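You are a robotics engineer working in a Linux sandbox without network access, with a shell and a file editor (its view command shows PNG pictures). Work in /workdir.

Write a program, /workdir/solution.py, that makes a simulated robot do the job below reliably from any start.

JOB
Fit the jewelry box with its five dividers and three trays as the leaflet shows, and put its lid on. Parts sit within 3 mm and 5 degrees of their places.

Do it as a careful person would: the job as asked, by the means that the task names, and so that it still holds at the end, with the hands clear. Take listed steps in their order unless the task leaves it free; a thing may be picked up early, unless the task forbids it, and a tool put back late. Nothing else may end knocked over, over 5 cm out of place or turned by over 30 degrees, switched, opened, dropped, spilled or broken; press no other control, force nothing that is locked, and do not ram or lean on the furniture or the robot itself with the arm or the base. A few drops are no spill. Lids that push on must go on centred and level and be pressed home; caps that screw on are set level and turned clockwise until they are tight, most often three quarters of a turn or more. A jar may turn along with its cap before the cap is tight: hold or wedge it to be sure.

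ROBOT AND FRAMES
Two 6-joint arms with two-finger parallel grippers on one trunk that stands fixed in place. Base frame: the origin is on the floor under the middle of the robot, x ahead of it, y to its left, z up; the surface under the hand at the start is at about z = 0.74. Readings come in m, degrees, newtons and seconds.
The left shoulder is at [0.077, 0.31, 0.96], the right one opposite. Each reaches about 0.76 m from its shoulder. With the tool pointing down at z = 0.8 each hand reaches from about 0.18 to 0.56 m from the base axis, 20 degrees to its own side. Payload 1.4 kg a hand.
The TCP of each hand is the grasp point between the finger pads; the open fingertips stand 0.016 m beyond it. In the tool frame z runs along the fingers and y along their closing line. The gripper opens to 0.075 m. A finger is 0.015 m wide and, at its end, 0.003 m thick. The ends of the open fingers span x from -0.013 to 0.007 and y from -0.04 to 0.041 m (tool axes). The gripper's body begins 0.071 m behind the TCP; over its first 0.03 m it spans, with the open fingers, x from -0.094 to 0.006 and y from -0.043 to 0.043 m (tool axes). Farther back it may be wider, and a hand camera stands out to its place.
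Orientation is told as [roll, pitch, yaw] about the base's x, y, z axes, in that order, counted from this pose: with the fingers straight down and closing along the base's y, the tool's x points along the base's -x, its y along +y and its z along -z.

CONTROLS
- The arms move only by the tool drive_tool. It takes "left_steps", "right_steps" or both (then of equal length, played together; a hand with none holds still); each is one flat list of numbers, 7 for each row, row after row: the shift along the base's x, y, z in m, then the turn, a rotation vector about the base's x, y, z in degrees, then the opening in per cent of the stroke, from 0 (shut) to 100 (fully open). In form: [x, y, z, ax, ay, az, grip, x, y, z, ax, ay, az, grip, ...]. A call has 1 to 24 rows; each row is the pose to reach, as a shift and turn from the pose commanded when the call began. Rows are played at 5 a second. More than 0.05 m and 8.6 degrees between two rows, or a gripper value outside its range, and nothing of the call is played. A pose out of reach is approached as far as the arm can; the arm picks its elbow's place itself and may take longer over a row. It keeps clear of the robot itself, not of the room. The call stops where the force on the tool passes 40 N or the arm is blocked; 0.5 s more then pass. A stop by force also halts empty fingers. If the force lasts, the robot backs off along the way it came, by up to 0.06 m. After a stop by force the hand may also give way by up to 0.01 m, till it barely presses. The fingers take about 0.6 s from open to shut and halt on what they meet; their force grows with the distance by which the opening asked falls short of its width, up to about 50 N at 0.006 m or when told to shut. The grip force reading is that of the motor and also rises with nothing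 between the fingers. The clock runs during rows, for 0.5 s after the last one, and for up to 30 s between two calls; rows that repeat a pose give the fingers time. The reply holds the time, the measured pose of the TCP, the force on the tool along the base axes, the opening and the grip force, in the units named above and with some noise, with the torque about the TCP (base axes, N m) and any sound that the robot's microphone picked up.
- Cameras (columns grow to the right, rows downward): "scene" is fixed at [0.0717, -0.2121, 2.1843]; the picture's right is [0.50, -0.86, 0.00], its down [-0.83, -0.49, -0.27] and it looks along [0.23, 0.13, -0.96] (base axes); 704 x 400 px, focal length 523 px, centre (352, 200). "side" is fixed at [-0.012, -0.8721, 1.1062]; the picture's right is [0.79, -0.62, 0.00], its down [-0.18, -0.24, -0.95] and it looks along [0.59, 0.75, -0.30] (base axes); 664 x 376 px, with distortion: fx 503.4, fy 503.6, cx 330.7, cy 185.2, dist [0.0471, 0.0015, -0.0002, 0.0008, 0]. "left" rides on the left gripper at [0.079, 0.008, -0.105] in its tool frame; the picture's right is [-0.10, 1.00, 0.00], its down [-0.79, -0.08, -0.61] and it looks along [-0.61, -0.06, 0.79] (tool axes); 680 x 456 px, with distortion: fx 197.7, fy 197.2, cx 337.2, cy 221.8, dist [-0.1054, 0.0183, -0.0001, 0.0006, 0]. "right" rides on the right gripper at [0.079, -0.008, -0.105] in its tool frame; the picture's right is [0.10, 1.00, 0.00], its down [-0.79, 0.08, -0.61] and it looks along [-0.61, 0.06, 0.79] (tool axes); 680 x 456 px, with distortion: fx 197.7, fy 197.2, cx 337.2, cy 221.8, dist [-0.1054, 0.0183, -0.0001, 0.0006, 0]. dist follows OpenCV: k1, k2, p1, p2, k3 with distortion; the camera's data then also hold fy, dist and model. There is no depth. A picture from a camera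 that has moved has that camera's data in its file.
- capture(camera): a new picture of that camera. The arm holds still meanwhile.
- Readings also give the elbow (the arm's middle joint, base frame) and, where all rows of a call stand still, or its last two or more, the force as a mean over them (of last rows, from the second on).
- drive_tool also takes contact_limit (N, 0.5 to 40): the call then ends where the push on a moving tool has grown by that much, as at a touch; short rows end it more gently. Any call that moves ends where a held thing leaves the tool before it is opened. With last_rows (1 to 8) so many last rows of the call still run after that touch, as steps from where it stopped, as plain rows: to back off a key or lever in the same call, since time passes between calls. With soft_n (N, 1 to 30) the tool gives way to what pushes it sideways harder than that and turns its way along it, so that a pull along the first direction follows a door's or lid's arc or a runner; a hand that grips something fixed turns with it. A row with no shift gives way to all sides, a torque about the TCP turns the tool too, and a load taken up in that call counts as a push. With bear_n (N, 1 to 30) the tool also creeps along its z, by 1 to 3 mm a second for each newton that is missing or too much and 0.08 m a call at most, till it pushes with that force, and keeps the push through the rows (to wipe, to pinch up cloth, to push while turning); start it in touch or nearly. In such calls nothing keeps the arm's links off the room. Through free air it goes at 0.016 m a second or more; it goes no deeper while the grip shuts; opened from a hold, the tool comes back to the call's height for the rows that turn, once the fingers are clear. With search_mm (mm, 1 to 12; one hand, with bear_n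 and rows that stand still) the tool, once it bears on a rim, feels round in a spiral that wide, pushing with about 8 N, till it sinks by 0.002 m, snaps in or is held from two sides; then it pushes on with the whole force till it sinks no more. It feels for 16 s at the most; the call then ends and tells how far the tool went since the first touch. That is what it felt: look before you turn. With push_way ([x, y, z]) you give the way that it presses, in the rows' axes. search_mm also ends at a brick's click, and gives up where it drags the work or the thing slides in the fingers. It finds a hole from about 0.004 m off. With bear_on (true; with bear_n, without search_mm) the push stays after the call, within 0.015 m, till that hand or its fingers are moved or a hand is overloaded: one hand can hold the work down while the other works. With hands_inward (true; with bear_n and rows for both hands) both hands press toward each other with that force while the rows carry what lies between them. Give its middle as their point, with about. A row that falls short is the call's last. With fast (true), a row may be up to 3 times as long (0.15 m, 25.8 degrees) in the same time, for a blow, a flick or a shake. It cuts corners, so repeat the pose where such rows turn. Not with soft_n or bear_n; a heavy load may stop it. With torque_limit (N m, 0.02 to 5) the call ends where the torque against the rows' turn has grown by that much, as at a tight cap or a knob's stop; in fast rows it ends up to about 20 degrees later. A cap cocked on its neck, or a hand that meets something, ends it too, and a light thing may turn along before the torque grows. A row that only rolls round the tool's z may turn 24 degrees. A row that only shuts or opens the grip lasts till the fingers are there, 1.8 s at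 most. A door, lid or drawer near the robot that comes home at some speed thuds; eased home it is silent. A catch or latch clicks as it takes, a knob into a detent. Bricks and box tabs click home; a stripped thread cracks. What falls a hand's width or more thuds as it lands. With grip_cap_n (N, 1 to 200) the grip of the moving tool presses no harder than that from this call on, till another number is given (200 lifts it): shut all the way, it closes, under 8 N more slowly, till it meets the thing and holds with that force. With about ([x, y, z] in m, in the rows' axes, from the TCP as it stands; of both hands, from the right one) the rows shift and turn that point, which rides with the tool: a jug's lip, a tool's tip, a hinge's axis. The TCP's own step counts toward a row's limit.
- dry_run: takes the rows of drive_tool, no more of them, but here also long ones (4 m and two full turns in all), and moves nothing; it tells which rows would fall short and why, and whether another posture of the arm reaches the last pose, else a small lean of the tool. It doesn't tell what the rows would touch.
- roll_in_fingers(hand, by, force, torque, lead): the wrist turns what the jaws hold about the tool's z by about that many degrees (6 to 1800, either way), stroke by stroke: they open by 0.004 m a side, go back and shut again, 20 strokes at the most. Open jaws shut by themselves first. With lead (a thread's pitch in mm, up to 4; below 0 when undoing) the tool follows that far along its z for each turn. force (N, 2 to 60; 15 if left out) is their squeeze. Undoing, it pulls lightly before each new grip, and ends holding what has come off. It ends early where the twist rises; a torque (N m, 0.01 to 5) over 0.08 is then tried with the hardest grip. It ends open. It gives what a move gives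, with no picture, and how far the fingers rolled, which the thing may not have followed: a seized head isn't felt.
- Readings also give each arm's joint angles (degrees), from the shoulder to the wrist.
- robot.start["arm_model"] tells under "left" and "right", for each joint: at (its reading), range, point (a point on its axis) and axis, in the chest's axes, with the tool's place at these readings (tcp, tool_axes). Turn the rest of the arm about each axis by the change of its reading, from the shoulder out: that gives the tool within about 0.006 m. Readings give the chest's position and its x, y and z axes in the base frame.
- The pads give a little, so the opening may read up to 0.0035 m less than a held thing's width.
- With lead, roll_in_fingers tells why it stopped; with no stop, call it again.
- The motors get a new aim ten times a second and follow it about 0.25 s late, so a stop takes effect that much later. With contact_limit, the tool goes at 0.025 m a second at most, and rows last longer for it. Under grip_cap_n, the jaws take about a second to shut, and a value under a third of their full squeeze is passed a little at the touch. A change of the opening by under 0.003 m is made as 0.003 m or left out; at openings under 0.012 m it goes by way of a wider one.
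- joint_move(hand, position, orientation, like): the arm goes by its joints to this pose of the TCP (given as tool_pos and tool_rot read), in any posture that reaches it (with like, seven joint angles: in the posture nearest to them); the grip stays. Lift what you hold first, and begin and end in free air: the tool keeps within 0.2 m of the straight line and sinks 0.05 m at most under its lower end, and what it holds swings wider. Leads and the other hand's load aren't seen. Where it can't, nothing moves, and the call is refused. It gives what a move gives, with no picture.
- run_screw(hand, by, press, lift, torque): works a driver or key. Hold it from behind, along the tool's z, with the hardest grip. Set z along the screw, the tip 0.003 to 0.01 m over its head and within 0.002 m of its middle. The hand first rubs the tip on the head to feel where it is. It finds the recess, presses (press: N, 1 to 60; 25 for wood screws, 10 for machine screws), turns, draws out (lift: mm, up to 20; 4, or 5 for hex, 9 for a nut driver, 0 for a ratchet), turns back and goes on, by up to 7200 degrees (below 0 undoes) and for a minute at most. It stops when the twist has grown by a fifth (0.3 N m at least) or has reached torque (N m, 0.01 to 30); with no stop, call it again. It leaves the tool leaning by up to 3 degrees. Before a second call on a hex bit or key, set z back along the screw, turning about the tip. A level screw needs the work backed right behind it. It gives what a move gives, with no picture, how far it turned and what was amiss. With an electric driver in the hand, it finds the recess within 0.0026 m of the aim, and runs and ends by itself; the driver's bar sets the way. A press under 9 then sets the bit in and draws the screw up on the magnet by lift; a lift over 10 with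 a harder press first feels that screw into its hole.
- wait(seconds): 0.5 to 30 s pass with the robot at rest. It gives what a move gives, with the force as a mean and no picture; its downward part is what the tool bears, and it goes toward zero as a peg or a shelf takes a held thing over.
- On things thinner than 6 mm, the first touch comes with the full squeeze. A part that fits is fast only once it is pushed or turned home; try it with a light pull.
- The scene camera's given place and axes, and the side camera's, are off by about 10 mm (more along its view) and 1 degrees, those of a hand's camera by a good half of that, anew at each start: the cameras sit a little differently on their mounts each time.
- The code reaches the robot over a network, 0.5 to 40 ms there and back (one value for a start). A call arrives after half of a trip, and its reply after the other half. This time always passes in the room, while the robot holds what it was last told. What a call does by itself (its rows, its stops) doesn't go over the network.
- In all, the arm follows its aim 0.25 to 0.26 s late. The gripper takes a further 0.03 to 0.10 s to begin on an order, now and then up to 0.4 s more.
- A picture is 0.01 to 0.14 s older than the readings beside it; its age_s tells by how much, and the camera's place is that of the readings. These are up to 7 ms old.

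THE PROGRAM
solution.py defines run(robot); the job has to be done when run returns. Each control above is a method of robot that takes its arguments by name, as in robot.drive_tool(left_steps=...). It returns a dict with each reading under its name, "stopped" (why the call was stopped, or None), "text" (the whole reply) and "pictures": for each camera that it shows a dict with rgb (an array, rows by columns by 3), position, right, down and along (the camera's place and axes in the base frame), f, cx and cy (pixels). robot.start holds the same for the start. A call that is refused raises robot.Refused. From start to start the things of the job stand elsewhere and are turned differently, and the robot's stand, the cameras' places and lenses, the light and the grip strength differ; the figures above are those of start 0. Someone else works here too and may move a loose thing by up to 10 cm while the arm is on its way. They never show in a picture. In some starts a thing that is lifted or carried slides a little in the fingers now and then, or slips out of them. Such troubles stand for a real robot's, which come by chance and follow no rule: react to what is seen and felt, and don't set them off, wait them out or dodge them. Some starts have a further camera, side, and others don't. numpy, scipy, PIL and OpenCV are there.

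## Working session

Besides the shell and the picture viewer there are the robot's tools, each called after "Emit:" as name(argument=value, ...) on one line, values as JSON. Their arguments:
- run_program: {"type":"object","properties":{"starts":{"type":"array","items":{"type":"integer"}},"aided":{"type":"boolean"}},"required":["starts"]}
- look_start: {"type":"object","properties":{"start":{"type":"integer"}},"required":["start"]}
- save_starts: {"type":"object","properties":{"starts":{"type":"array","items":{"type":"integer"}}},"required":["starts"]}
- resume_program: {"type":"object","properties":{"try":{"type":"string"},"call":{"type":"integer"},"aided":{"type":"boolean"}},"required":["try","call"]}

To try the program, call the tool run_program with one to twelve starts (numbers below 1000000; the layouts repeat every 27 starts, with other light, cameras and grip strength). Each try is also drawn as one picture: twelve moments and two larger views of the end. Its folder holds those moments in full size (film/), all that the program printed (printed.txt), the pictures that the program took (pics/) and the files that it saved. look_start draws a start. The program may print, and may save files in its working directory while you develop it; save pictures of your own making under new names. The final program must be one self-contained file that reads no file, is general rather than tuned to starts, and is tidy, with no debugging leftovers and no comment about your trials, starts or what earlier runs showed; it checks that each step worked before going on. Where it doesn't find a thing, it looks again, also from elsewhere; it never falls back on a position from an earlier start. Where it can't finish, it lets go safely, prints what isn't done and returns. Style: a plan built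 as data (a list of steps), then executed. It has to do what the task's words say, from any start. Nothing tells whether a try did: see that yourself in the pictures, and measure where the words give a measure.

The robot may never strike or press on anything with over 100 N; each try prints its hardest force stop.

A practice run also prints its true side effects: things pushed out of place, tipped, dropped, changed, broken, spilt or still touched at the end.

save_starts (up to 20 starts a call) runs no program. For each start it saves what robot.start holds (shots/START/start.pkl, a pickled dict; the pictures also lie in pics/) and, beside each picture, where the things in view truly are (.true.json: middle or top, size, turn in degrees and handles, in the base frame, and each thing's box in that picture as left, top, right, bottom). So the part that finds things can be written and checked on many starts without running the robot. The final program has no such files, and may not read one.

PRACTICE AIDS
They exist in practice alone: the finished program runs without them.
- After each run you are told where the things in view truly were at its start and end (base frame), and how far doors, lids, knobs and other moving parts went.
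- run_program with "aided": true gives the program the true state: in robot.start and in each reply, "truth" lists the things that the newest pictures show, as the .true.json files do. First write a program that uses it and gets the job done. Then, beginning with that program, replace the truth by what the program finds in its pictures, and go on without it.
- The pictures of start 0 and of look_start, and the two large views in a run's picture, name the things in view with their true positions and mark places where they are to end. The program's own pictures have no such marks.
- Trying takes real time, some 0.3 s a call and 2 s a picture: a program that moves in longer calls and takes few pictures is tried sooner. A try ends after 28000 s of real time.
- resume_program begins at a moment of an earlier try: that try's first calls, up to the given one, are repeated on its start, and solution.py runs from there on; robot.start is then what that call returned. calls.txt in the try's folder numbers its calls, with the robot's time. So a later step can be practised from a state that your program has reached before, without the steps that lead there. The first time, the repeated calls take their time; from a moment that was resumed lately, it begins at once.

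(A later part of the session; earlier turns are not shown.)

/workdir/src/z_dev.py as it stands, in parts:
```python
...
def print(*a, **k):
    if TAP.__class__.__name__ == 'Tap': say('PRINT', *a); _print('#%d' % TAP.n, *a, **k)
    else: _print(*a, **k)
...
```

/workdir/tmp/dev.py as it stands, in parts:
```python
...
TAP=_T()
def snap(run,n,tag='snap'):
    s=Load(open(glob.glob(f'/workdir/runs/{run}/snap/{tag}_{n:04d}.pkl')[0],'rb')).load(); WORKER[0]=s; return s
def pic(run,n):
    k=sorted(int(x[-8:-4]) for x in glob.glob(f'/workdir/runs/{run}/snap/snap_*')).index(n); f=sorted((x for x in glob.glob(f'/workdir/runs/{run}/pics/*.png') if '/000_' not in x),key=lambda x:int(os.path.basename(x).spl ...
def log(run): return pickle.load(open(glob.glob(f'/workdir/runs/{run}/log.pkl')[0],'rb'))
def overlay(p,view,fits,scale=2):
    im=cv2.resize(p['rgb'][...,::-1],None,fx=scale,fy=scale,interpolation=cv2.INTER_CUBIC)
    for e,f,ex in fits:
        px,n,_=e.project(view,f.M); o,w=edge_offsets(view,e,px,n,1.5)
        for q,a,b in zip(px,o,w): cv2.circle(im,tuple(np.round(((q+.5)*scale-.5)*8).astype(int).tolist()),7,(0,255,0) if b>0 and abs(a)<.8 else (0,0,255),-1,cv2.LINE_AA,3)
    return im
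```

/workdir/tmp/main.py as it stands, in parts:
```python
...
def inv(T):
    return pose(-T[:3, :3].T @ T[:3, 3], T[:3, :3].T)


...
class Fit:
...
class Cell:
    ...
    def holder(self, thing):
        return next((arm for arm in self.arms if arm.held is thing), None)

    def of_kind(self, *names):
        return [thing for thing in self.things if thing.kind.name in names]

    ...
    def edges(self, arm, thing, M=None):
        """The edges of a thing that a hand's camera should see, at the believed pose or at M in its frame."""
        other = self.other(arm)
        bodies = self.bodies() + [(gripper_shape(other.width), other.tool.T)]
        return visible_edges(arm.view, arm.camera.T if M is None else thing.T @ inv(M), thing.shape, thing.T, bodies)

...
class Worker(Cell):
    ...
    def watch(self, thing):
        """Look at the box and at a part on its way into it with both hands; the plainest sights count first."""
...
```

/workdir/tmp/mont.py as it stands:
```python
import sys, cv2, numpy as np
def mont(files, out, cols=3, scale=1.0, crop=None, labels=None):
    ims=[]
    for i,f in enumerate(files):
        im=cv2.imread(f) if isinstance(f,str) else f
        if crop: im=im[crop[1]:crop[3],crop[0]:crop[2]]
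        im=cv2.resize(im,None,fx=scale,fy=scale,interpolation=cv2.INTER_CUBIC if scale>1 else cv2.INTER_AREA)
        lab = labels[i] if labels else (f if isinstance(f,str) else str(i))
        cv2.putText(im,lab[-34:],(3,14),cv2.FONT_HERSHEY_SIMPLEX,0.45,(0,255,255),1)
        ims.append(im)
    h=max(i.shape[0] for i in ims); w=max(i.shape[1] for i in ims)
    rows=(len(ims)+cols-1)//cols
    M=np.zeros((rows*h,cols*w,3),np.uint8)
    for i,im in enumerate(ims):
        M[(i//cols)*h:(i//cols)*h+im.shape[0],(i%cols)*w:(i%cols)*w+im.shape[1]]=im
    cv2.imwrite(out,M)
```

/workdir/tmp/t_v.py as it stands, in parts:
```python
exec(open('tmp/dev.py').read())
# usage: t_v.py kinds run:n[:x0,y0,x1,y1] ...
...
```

View /workdir/tmp/a.png

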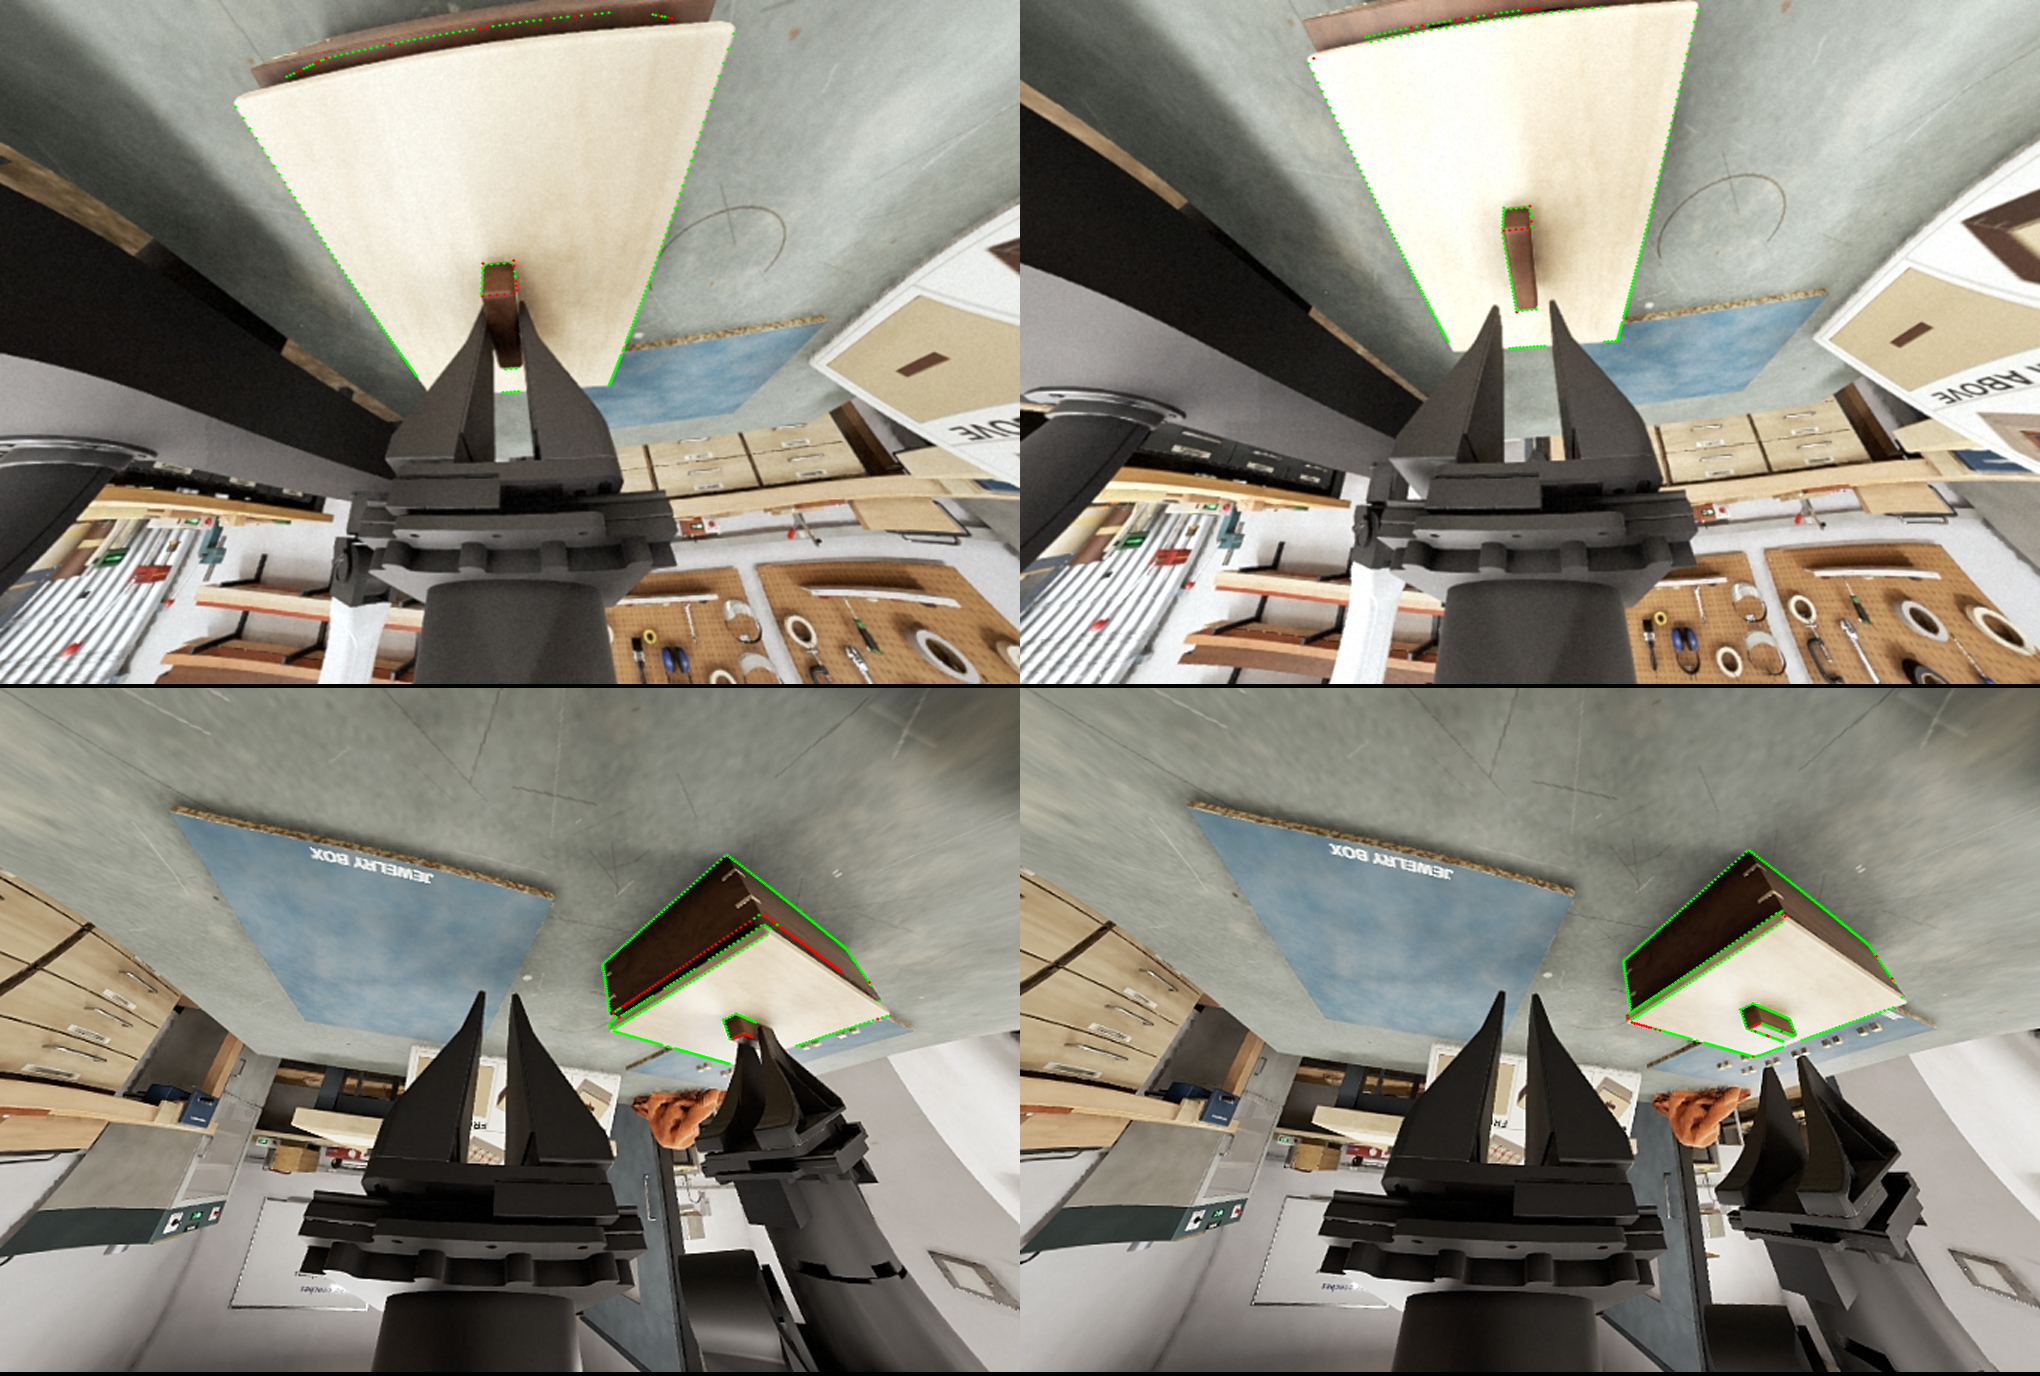

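```bash
cd /workdir && for s in 1 8 10 13 22 25; do echo "== $s"; grep -E "watch.*lid|PRINT|examined" runs/020_start$s/say.txt | cut -c1-230; done
```

```text
== 1
#194 PRINT fit the right short divider: the left arm stopped: stopped in row 4 (left hand): the held thing left the tool; the commanded pose is now the measured one
#202 examined short True [463.3 398.1 760.9] tilt 26 ['L:short 0.68/70/s2>0.69/70/s1'] ERR [-0.5  1.5  0.7] [([0.457, 0.393, 0.773], 0), ([0.499, 0.393, 0.763], 0), ([0.547, 0.391, 0.763], 0)]
#204 PRINT fit the right short divider: the short is not where it was
#666 PRINT put the lid on: the right arm stopped: stopped in row 4 (right hand): the held thing left the tool; the commanded pose is now the measured one
#672 examined lid True [ 622.5 -240.8  749.5] tilt 0 ['R:lid 0.99/240/s0'] ERR [ 1.  -1.9  0.1] [([0.62, -0.238, 0.766], 0)]
#696 watch R:lid 0.82/255/s0 L:box 0.92/253/s8 L:lid 0.96/206/s5 R:box 0.76/93/s12 rel [11.1 -6.3 21.2 -1.1 -1.5  0.5] ERR [ 0.4 -0.9 -0.9]
#704 watch R:lid 0.83/255/s1 L:box 0.75/241/s0 L:lid 0.95/212/s4 R:box 0.79/87/s11 rel [ 0.2  0.7 15.5 -0.1 -0.9 -0.2] ERR [-0.2 -0.3  0.5]
#711 watch R:lid 0.80/254/s0 L:box 0.92/194/s0 L:lid 0.96/213/s2 R:box 0.89/86/s5 rel [-2.3 -0.2  8.6  0.  -0.  -0.1] ERR [-0.1  0.4  1.6]
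#724 watch R:lid 0.86/255/s1 L:box 0.93/143/s0 L:lid 0.96/172/s2 R:box 0.59/90/s15>0.59/90/s10 rel [-0.8 -0.3  2.1 -0.2  1.3 -0. ] ERR [-0.4 -0.3  0.1]
#734 watch R:lid 0.81/254/s1 L:box 0.85/204/s0 L:lid 0.96/181/s2 R:boxX0.46/109/s27>0.46/115/s3 rel [ 0.5 -0.7 12.1 -0.1 -0.4 -0.2] ERR [ 0.4 -0.7  0.1]
#738 watch R:lid 0.84/254/s0 L:box 0.89/195/s0 L:lid 0.97/208/s2 R:boxX0.40/107/s15>0.54/109/s2 rel [ 0.8 -0.   9.2  0.1 -0.3 -0.2] ERR [ 0.8 -0.1  0.2]
#750 watch R:lid 0.82/253/s3 L:box 0.96/144/s0 L:lid 0.96/171/s1 R:box 0.91/46/s1 rel [-0.8  0.3  1.1 -0.1  0.2 -0.1] ERR [ 0.  -0.9  0.1]
#752 watch R:lid 0.81/237/s2 L:box 0.94/144/s0 L:lid 0.97/168/s0 R:box 0.93/45/s1 rel [-0.7  0.4  1.1  0.   0.2 -0.1] ERR [ 0.1 -0.8  0.1]
#757 watch L:box 0.95/144/s0 L:lid 0.98/239/s1 R:lid 0.97/237/s4 R:box - rel [-0.6  0.6  0.6  0.1  0.6 -0.2] ERR [ 0.4 -0.6  0.6]
#760 PRINT done
#760 PRINT end t=790 real=952
== 8
#568 PRINT put the red tray on the left: the red does not sit in its place
#794 PRINT put the lid on: dropped on purpose
#804 examined lid True [412.2   1.3 799.9] tilt 1 ['R:lid 1.00/186/s0'] ERR [ 1.4  3.2 -2.9] [([0.411, 0.003, 0.819], 0)]
#831 watch L:lid 0.92/140/s0 R:box 0.93/211/s1 R:lid 0.92/284/s1 L:box 0.61/56/s8>0.77/26/s1 rel [ -0.8 -10.7  27.3  -0.7   1.    0.5] ERR [ 1.7 -4.6  0.3]
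#840 watch L:lid 0.93/139/s0 R:box 0.91/185/s6 R:lid 0.90/209/s2 L:box 0.56/70/s2>0.68/68/s0 rel [-2.2  3.4 13.8  0.1 -0.3 -0. ] ERR [ 0.5 -2.7  0.8]
#847 watch L:lid 0.95/139/s0 R:box 0.96/142/s4 R:lid 0.91/187/s4 L:box 0.60/77/s2>0.64/76/s0 rel [-2.3  4.5  7.5  0.1 -0.6  0. ] ERR [ 0.3 -0.7  1.5]
#856 watch L:lid 0.92/138/s1 R:box 0.93/140/s1 R:lid 0.96/215/s1 L:boxX0.45/78/s0>0.60/77/s0 rel [-0.6  1.7  5.4  0.3 -0.6  0.6] ERR [ 0.2 -0.4  1.4]
#867 watch L:lid 0.89/139/s0 R:box 0.86/186/s0 R:lid 0.92/277/s1 L:box 0.39/77/s1>0.66/74/s1 rel [-0.1  6.8 12.1  0.   0.1 -0.4] ERR [-0.1  6.8  1.1]
#871 watch L:lid 0.93/136/s2 R:box 0.94/140/s10 R:lid 0.95/276/s3 L:box 0.42/73/s1>0.68/73/s1 rel [-1.7  2.8  6.6 -0.3 -0.2 -0.5] ERR [-0.6  5.8  0.6]
#879 watch L:lid 0.91/137/s3 R:box 0.92/140/s9 R:lid 0.97/273/s1 L:box 0.41/75/s1>0.65/72/s0 rel [ 0.5 -9.1  5.4 -0.  -0.7  0.4] ERR [ 0.4 -3.1  0.4]
#890 watch L:lid 0.92/139/s1 R:box 0.90/182/s4 R:lid 0.91/224/s1 L:boxX0.56/68/s1>0.65/66/s1 rel [-1.8  2.7 11.1 -0.2  0.3 -0.1] ERR [-0.8 -0.3  0.1]
#893 watch L:lid 0.94/139/s1 R:box 0.94/149/s0 R:lid 0.93/191/s0 L:box 0.66/61/s1>0.73/59/s0 rel [-2.   1.4  8.5 -0.2  0.2 -0.2] ERR [ 0.  -0.6  0.5]
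#905 watch L:lid 0.93/141/s2 R:box 0.99/92/s0 R:lid 0.93/206/s1 L:box 0.60/55/s1>0.75/55/s0 rel [-2.4 -0.8  2.7 -0.2  0.4 -0.2] ERR [ 0.7 -1.9 -0.3]
#914 watch L:lid 0.92/138/s1 R:box 0.84/186/s1 R:lid 0.94/223/s0 L:boxX0.58/71/s1>0.62/69/s0 rel [-2.   1.4 13.8  0.   0.1  0.2] ERR [-0.1  0.3 -0.2]
#920 watch L:lid 0.90/139/s0 R:box 0.92/144/s0 R:lid 0.91/243/s1 L:box 0.60/65/s1>0.69/64/s1 rel [-1.8  0.4  8.4  0.1 -0.1  0.1] ERR [0.1 0.3 0.4]
#932 watch L:lid 0.94/139/s0 R:box 0.99/90/s0 R:lid 0.97/231/s1 L:boxX0.48/75/s1>0.61/75/s0 rel [-0.6  0.3  1.7 -0.  -0.3  0.1] ERR [ 0.3  0.3 -0.3]
#937 watch L:lid 0.88/139/s2 R:lid 0.93/230/s1 R:box 1.00/90/s0 L:boxX0.40/73/s1>0.62/71/s1 rel [-0.6  0.1 -0.3 -0.2 -1.   0.2] ERR [-0.9  0.1 -0.3]
#942 watch R:lid 0.99/284/s0 L:lid 0.94/209/s1 R:box 1.00/90/s0 L:box 0.69/55/s4>0.84/44/s0 rel [-0.5 -0.  -0.2 -0.4 -1.   0.2] ERR [-0.8  0.1 -0.2]
#946 PRINT done
#946 PRINT end t=955 real=1193
== 10
#683 PRINT put the lid on: dropped on purpose
#692 examined lid True [465.9  15.9 772. ] tilt 22 ['L:lid 0.89/372/s0'] ERR [10.9 11.6  2. ] [([0.461, 0.029, 0.786], 23)]
#718 watch R:lid 0.80/251/s0 L:box 0.70/195/s1>0.69/196/s0 L:lid 0.93/281/s25 R:box - rel [ -5.7 -19.2  22.7  -2.5  -0.2   0. ] ERR [ 1.9 -0.3  0.7]
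#725 watch R:lid 0.78/250/s0 L:lid 0.94/277/s5 L:box 0.66/182/s0>0.66/182/s0 R:box 0.78/34/s18 rel [ 5.9 -0.7 11.6 -0.  -0.6  0. ] ERR [ 3.7  0.3 -1.4]
#729 watch R:lid 0.79/245/s0 L:lid 0.91/261/s3 L:box 0.76/146/s1 R:box 0.69/56/s17>0.84/59/s3 rel [ 5.  14.1  9.3  0.5 -0.  -0.3] ERR [ 6.  13.  -1.7]
#741 watch R:lid 0.81/249/s1 L:lid 0.94/247/s5 L:box 0.62/135/s9>0.85/148/s5 R:box 0.73/48/s30>0.75/53/s1 rel [ 2.1 -6.8  3.8  0.2 -0.1 -0.2] ERR [ 6.9  2.2 -1.2]
#749 watch R:lid 0.82/250/s0 L:lid 0.92/283/s4 L:box 0.55/154/s40>0.75/150/s1 R:box - rel [-4.3 -4.8 13.7 -0.2 -0.6  0.4] ERR [ 1.4  0.4 -0.3]
#755 watch R:lid 0.83/250/s0 L:lid 0.95/295/s0 L:box 0.79/137/s0 R:box 0.81/32/s2 rel [-1.3 -1.4  8.2 -0.2 -0.3 -0.2] ERR [0.6 0.7 0.2]
#769 watch R:lid 0.91/206/s1 L:lid 0.96/292/s1 L:box 0.94/88/s0 R:box - rel [-0.3  0.7  0.2 -0.   0.1  0. ] ERR [0.7 0.8 0.2]
#772 watch R:lid 0.93/208/s0 L:lid 0.95/292/s1 L:box 0.97/88/s0 R:box - rel [-0.3  0.7  0.1 -0.   0.1  0.1] ERR [-0.3  0.7  0.1]
#777 watch L:lid 0.96/340/s0 L:box 0.95/125/s1 R:lid 0.92/210/s1 R:box - rel [-0.4  0.7  0.3  0.1 -0.   0.1] ERR [-0.5  0.7  0.3]
#780 PRINT done
#780 PRINT end t=828 real=1052
== 13
#540 PRINT put the red tray on the left: the red does not go down
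#624 PRINT put the red tray on the left: the red does not go down
#676 PRINT put the red tray on the left: the red does not sit in its place
#900 PRINT put the lid on: dropped on purpose
#908 examined lid True [398.6 -36.3 804.1] tilt 1 ['R:lid 1.00/210/s0'] ERR [9.8 0.3 2. ] [([0.4, -0.02, 0.819], 0)]
#934 watch L:lid 0.92/139/s0 R:box 0.89/204/s0 R:lid 0.88/271/s3 L:box - rel [ 0.3 -5.7 23.8 -1.5  0.9 -0.8] ERR [-0.6 -0.4  0.8]
#942 watch L:lid 0.93/139/s0 R:box 0.82/150/s0 R:lid 0.89/258/s1 L:box - rel [ 0.1 -0.1 12.3 -0.1  0.   0.2] ERR [-0.8 -0.3  0.3]
#948 watch L:lid 0.92/139/s0 R:lid 0.93/287/s3 R:box 0.85/144/s0 L:box - rel [ 0.1  0.2  9.3 -0.  -0.   0.1] ERR [-0.9  0.   0.3]
#962 watch L:lid 0.94/139/s0 R:lid 0.98/292/s2 R:box 0.98/89/s0 L:box - rel [-0.3  0.4  0.5 -0.3  0.  -0. ] ERR [-1.3  0.2  0.5]
#964 watch L:lid 0.90/138/s0 R:lid 0.97/245/s0 R:box 0.99/89/s0 L:box - rel [-0.3  0.4  0.5 -0.3  0.1  0. ] ERR [-1.3  0.2  0.5]
#969 watch R:lid 0.94/284/s1 R:box 0.99/89/s0 L:lid 0.95/184/s1 L:box - rel [-0.2  0.7  0.3 -0.   0.1 -0.1] ERR [-0.9 -0.5  0.3]
#974 PRINT done
#974 PRINT end t=1061 real=1346
== 22
#423 PRINT put the red tray on the left: the red is not where it was
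#679 PRINT put the lid on: dropped on purpose
#689 examined lid True [425.8  -1.2 774.8] tilt 27 ['R:lid 0.98/184/s0'] ERR [ 0.6 -0.8  0.2] [([0.424, -0.007, 0.79], 26)]
#713 watch R:lid 0.91/252/s0 L:box 0.96/265/s3 L:lid 0.96/214/s9 R:box 0.98/61/s3 rel [11.9 -3.6 15.1 -0.5 -3.   1.4] ERR [ 0.1 -0.7  1. ]
#719 watch R:lid 0.91/249/s0 L:box 0.80/254/s0 L:lid 0.98/211/s1 R:box 0.72/86/s20>0.76/81/s17 rel [ 2.8  0.5 11.9  0.2  0.2 -0.1] ERR [ 0.9  0.  -0.1]
#726 watch R:lid 0.91/252/s1 L:box 0.94/197/s0 L:lid 0.98/212/s5 R:boxX0.43/86/s27>0.56/89/s6 rel [-1.7  1.8  7.7  0.3  0.3 -0.1] ERR [ 0.9 -0.8 -0.3]
#738 watch R:lid 0.90/216/s0 L:box 1.00/148/s0 L:lid 0.98/169/s2 R:box 0.73/33/s0>0.70/33/s0 rel [-0.5  0.5  1.5  0.  -0.1 -0. ] ERR [ 0.7 -0.3  0.5]
#741 watch R:lid 0.90/205/s0 L:box 1.00/148/s0 L:lid 0.98/167/s0 R:box 0.76/34/s0 rel [-0.5  0.6  1.3  0.  -0.1  0. ] ERR [ 0.6 -0.2  0.3]
#746 watch L:box 1.00/148/s0 L:lid 0.98/233/s1 R:lid 0.94/200/s2 R:box - rel [-0.9  0.6  0.7  0.   0.5 -0. ] ERR [ 0.4 -0.2  0.7]
#749 PRINT done
#749 PRINT end t=779 real=968
== 25
#48 PRINT fit the far long divider: the fingers did not get round the long
#536 PRINT put the red tray on the left: the red is not where it was
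#776 PRINT put the lid on: dropped on purpose
#785 examined lid True [376.7  43.8 799.9] tilt 2 ['L:lid 0.99/269/s0'] ERR [ 9.4  0.8 -2.4] [([0.377, 0.058, 0.819], 0)]
#809 watch L:lid 0.89/149/s0 R:box 0.84/336/s1 R:lid 0.95/312/s2 L:box 0.73/117/s12>0.69/123/s9 rel [-4.1 -8.8 28.1 -1.8  1.6 -0. ] ERR [-1.7 -2.8  1.1]
#818 watch L:lid 0.88/151/s1 R:box 0.77/330/s1 R:lid 0.79/303/s1 L:box 0.70/80/s6>0.80/94/s14 rel [-2.7 -2.  13.   0.1  0.  -0.2] ERR [-3.4 -3.2  0. ]
#823 watch L:lid 0.89/151/s0 R:box 0.79/258/s0 R:lid 0.95/240/s1 L:box 0.74/76/s3>0.75/77/s1 rel [-2.4 -1.7  8.   0.1 -0.1  0.1] ERR [-4.  -4.1 -0. ]
#832 watch L:lid 0.84/150/s2 R:box 0.80/244/s0 R:lid 0.95/317/s1 L:box 0.75/77/s0 rel [-0.5 -0.4  4.6  0.2  0.1 -0.1] ERR [-2.8 -4.  -0.4]
#842 watch L:lid 0.88/150/s1 R:box 0.76/332/s0 R:lid 0.93/301/s0 L:box 0.71/122/s8>0.77/119/s7 rel [-0.8 -2.  13.4  0.2 -0.6 -0.1] ERR [-3.5 -4.6 -1.6]
#847 watch L:lid 0.87/149/s0 R:box 0.80/259/s0 R:lid 0.90/244/s1 L:box 0.69/122/s21>0.77/119/s17 rel [ 0.1 -2.1  8.6 -0.  -1.  -0.1] ERR [-3.7 -4.9 -1.4]
#858 watch L:lid 0.89/149/s0 R:box 0.93/171/s0 R:lid 0.92/248/s2 L:box 0.73/100/s1>0.76/99/s1 rel [ 0.1 -3.4  2.8 -0.5 -0.  -0.2] ERR [-4.6 -5.2 -2.2]
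#867 watch L:lid 0.90/149/s0 R:box 0.77/332/s0 R:lid 0.94/299/s1 L:box 0.73/77/s1>0.73/78/s2 rel [-0.3 -2.1 14.1 -0.1  0.1 -0.1] ERR [-3.7 -4.9 -0.9]
#873 watch L:lid 0.92/149/s0 R:box 0.79/259/s0 R:lid 0.71/242/s1>0.50/245/s13 L:box 0.70/79/s1>0.77/79/s1 rel [-0.3 -1.2  9.3  0.  -0.1  0. ] ERR [-2.6 -4.8 -1.7]
#885 watch L:lid 0.91/150/s0 R:box 0.90/176/s0 R:lid 0.95/254/s1 L:box 0.78/79/s2 rel [-1.  -2.   3.1 -0.3 -0.3  0.2] ERR [-3.6 -4.5 -1.9]
#895 watch L:lid 0.91/149/s0 R:box 0.76/331/s0 R:lid 0.97/300/s1 L:box 0.70/77/s0>0.77/77/s1 rel [-0.5 -1.8 13.7  0.1  0.2 -0.1] ERR [-2.9 -4.4 -1.3]
#900 watch L:lid 0.92/149/s0 R:box 0.78/259/s0 R:lid 0.94/242/s1 L:box 0.71/78/s0>0.77/78/s1 rel [-0.5 -1.5  9.1  0.1  0.2 -0. ] ERR [-2.9 -4.1 -0.9]
#911 watch L:lid 0.92/149/s0 R:box 0.91/171/s0 R:lid 0.97/247/s0 L:box 0.70/79/s3>0.72/79/s0 rel [-2.  -3.   2.7 -0.3 -0.   0. ] ERR [-3.7 -4.3 -1.3]
#920 watch L:lid 0.92/150/s0 R:box 0.77/332/s0 R:lid 0.96/299/s0 L:box 0.72/76/s1>0.76/76/s0 rel [ 0.5  0.6 14.6 -0.2 -0.2 -0.1] ERR [-2.6 -4.1 -0.4]
#925 watch L:lid 0.91/149/s0 R:box 0.79/258/s0 R:lid 0.90/241/s1 L:box 0.72/78/s1>0.82/77/s0 rel [-0.1 -1.5  8.6 -0.1  0.1 -0.1] ERR [-2.8 -3.1 -0.4]
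#937 watch L:lid 0.92/149/s0 R:box 0.96/151/s0 R:lid 0.92/227/s1 L:box 0.78/78/s0 rel [ 0.3 -0.1  4.2 -0.2  0.2  0. ] ERR [-3.2 -2.8 -0.8]
#947 watch L:lid 0.91/151/s0 R:box 0.77/330/s0 R:lid 0.87/302/s0 L:box 0.67/75/s5>0.66/76/s0 rel [-4.6 -2.2 12.5 -0.3  0.3  0. ] ERR [-3.9 -5.  -1.5]
#952 watch L:lid 0.92/149/s0 R:box 0.79/258/s0 R:lid 0.87/240/s2 L:box 0.79/71/s2 rel [-2.7 -0.4  8.2  0.1  0.1 -0.2] ERR [-3.8 -4.8 -0.8]
#962 watch L:lid 0.87/149/s0 R:box 0.90/175/s0 R:lid 0.97/251/s1 L:box 0.83/66/s1 rel [-2.6 -0.4  3.1  0.3  0.2 -0.2] ERR [-3.7 -4.9 -0.9]
#973 watch L:lid 0.89/151/s0 R:box 0.78/313/s0 R:lid 0.88/285/s1 L:boxX0.30/125/s7>0.48/126/s24 rel [ 1.7 -1.4 13.2 -0.  -0.1 -0.2] ERR [-3.8 -4.6 -0.8]
#978 watch L:lid 0.87/149/s0 R:box 0.80/257/s0 R:lid 0.94/274/s1 L:boxX0.51/124/s10>0.63/124/s9 rel [ 1.7 -1.7  7.9 -0.  -0.  -0.1] ERR [-3.9 -4.  -1.1]
#989 watch L:lid 0.87/150/s0 R:box 0.95/156/s0 R:lid 0.91/235/s1 L:box 0.64/122/s3>0.68/122/s0 rel [ 0.  -1.8  3.4 -0.1  0.2 -0.1] ERR [-4.4 -4.7 -1.6]
#999 watch L:lid 0.87/150/s0 R:box 0.78/332/s0 R:lid 0.95/300/s0 L:box 0.71/78/s1>0.76/78/s1 rel [-0.3 -0.1 14.2  0.1 -0.1  0. ] ERR [-3.4 -4.9 -0.8]
#1005 watch L:lid 0.87/149/s0 R:box 0.80/257/s0 R:lid 0.95/239/s0 L:box 0.70/79/s1>0.80/79/s0 rel [-0.9 -1.5  8.1 -0.2  0.1  0. ] ERR [-3.2 -5.  -0.9]
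#1014 watch L:lid 0.89/150/s0 R:box 0.89/187/s0 R:lid 0.81/264/s0 L:box 0.77/79/s1 rel [-0.8 -1.   4.  -0.2  0.2  0. ] ERR [-3.  -4.5 -1. ]
#1015 PRINT put the lid on: the lid does not pass the rim
#1026 watch L:lid 0.89/149/s3 R:box 0.93/267/s6 R:lid 0.93/213/s1 L:boxX0.39/123/s5>0.49/124/s8 rel [-1.  -0.6 29.4  0.3  0.9  0.9] ERR [ 0.4 -1.5  1.4]
#1035 watch L:lid 0.90/155/s0 R:box 0.90/240/s1 R:lid 0.97/219/s1 L:boxX0.38/121/s11>0.40/111/s5 rel [-0.2 -1.  14.  -0.1 -0.1 -0.4] ERR [-0.2 -1.   1. ]
#1040 watch L:lid 0.89/155/s0 R:box 0.86/204/s0 R:lid 0.96/188/s0 L:boxX0.42/79/s1>0.64/78/s0 rel [-0.5 -1.   8.6 -0.2 -0.2 -0.1] ERR [-0.5 -0.9  0.6]
#1053 watch L:lid 0.86/155/s1 R:box 0.99/142/s0 R:lid 0.93/178/s1 L:boxX0.40/80/s0>0.58/78/s0 rel [ 0.3 -0.5  1.   0.1 -0.1  0.2] ERR [ 0.3 -0.5  1. ]
#1055 watch L:lid 0.86/155/s0 R:box 0.99/143/s0 R:lid 0.92/178/s0 L:boxX0.38/80/s0>0.59/78/s1 rel [ 0.3 -0.6  0.9  0.1 -0.1  0.2] ERR [ 0.3 -0.6  0.9]
#1060 watch R:box 0.99/143/s0 R:lid 0.95/225/s0 L:lid 0.91/183/s2 L:box 0.58/53/s1>0.79/48/s0 rel [ 0.5 -0.6  1.1  0.1 -0.2  0.2] ERR [ 0.5 -0.6  1.1]
#1062 PRINT done
#1062 PRINT end t=1054 real=1314
```

```bash
cd /workdir && cat > tmp/t_w.py <<'E'
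exec(open('tmp/dev.py').read())
# usage: t_w.py kind run:n ...   (n = number of the 2nd picture of a watch); replays the watch and draws final belief
name=sys.argv[1]; rows=[]; S=float(os.environ.get('S',1.4))
for a in sys.argv[2:]:
    run,n=a.split(':'); n=int(n)
    s=snap(run,n); ps={p['name']:p for p in (pic(run,n-1),pic(run,n))}
    s.picture=lambda c: ps[c]
    ts=s.of_kind(name); t=next((x for x in ts if s.holder(x)),None) or [x for x in ts if x.parent is s.box and x.place is None][0]
    GOAL[0]=np.eye(4); TAP.truth=log(run)[n-1][2].get('truth') or []
    if isinstance(TAP.truth,dict): TAP.truth=TAP.truth['things']
    try: s.watch(t)
    except Trouble as e: print(e)
    ims=[]
    for arm in s.arms:
        fits=[(s.edges(arm,x),Fit(inv(arm.camera.T)@x.T,0,0,0),0) for x in (s.box,t)]
        im=overlay(ps[arm.hand],arm.view,[] if os.environ.get('RAW') else [f for f in fits if len(f[0].points)],S)
        ims.append(im[:int(300*S)])
    rows.append(np.hstack(ims))
cv2.imwrite('tmp/a.png',np.vstack(rows))
E
python tmp/t_w.py lid 020_start25:818 020_start10:729 020_start8:867
```

```text
#0 watch L:lid 0.88/151/s0 R:box 0.77/330/s1 R:lid 0.80/303/s1 L:box 0.70/81/s6>0.79/95/s15 rel [ -2.7  -2.   70.1   0.1  -0.1 179.8] ERR [-3.4 -3.2  0.1]
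#0 watch R:lid 0.79/245/s0 L:lid 0.91/261/s3 L:box 0.76/146/s1 R:box 0.69/56/s17>0.84/59/s3 rel [  5.   14.1  66.3  -0.   -0.8 179.7] ERR [ 6.  13.  -1.7]
#0 watch L:lid 0.89/139/s0 R:box 0.86/186/s0 R:lid 0.91/277/s1 L:box 0.40/77/s1>0.66/74/s1 rel [ -0.1   6.8  69.1   0.1  -0.  179.6] ERR [-0.   6.8  1.1]
```

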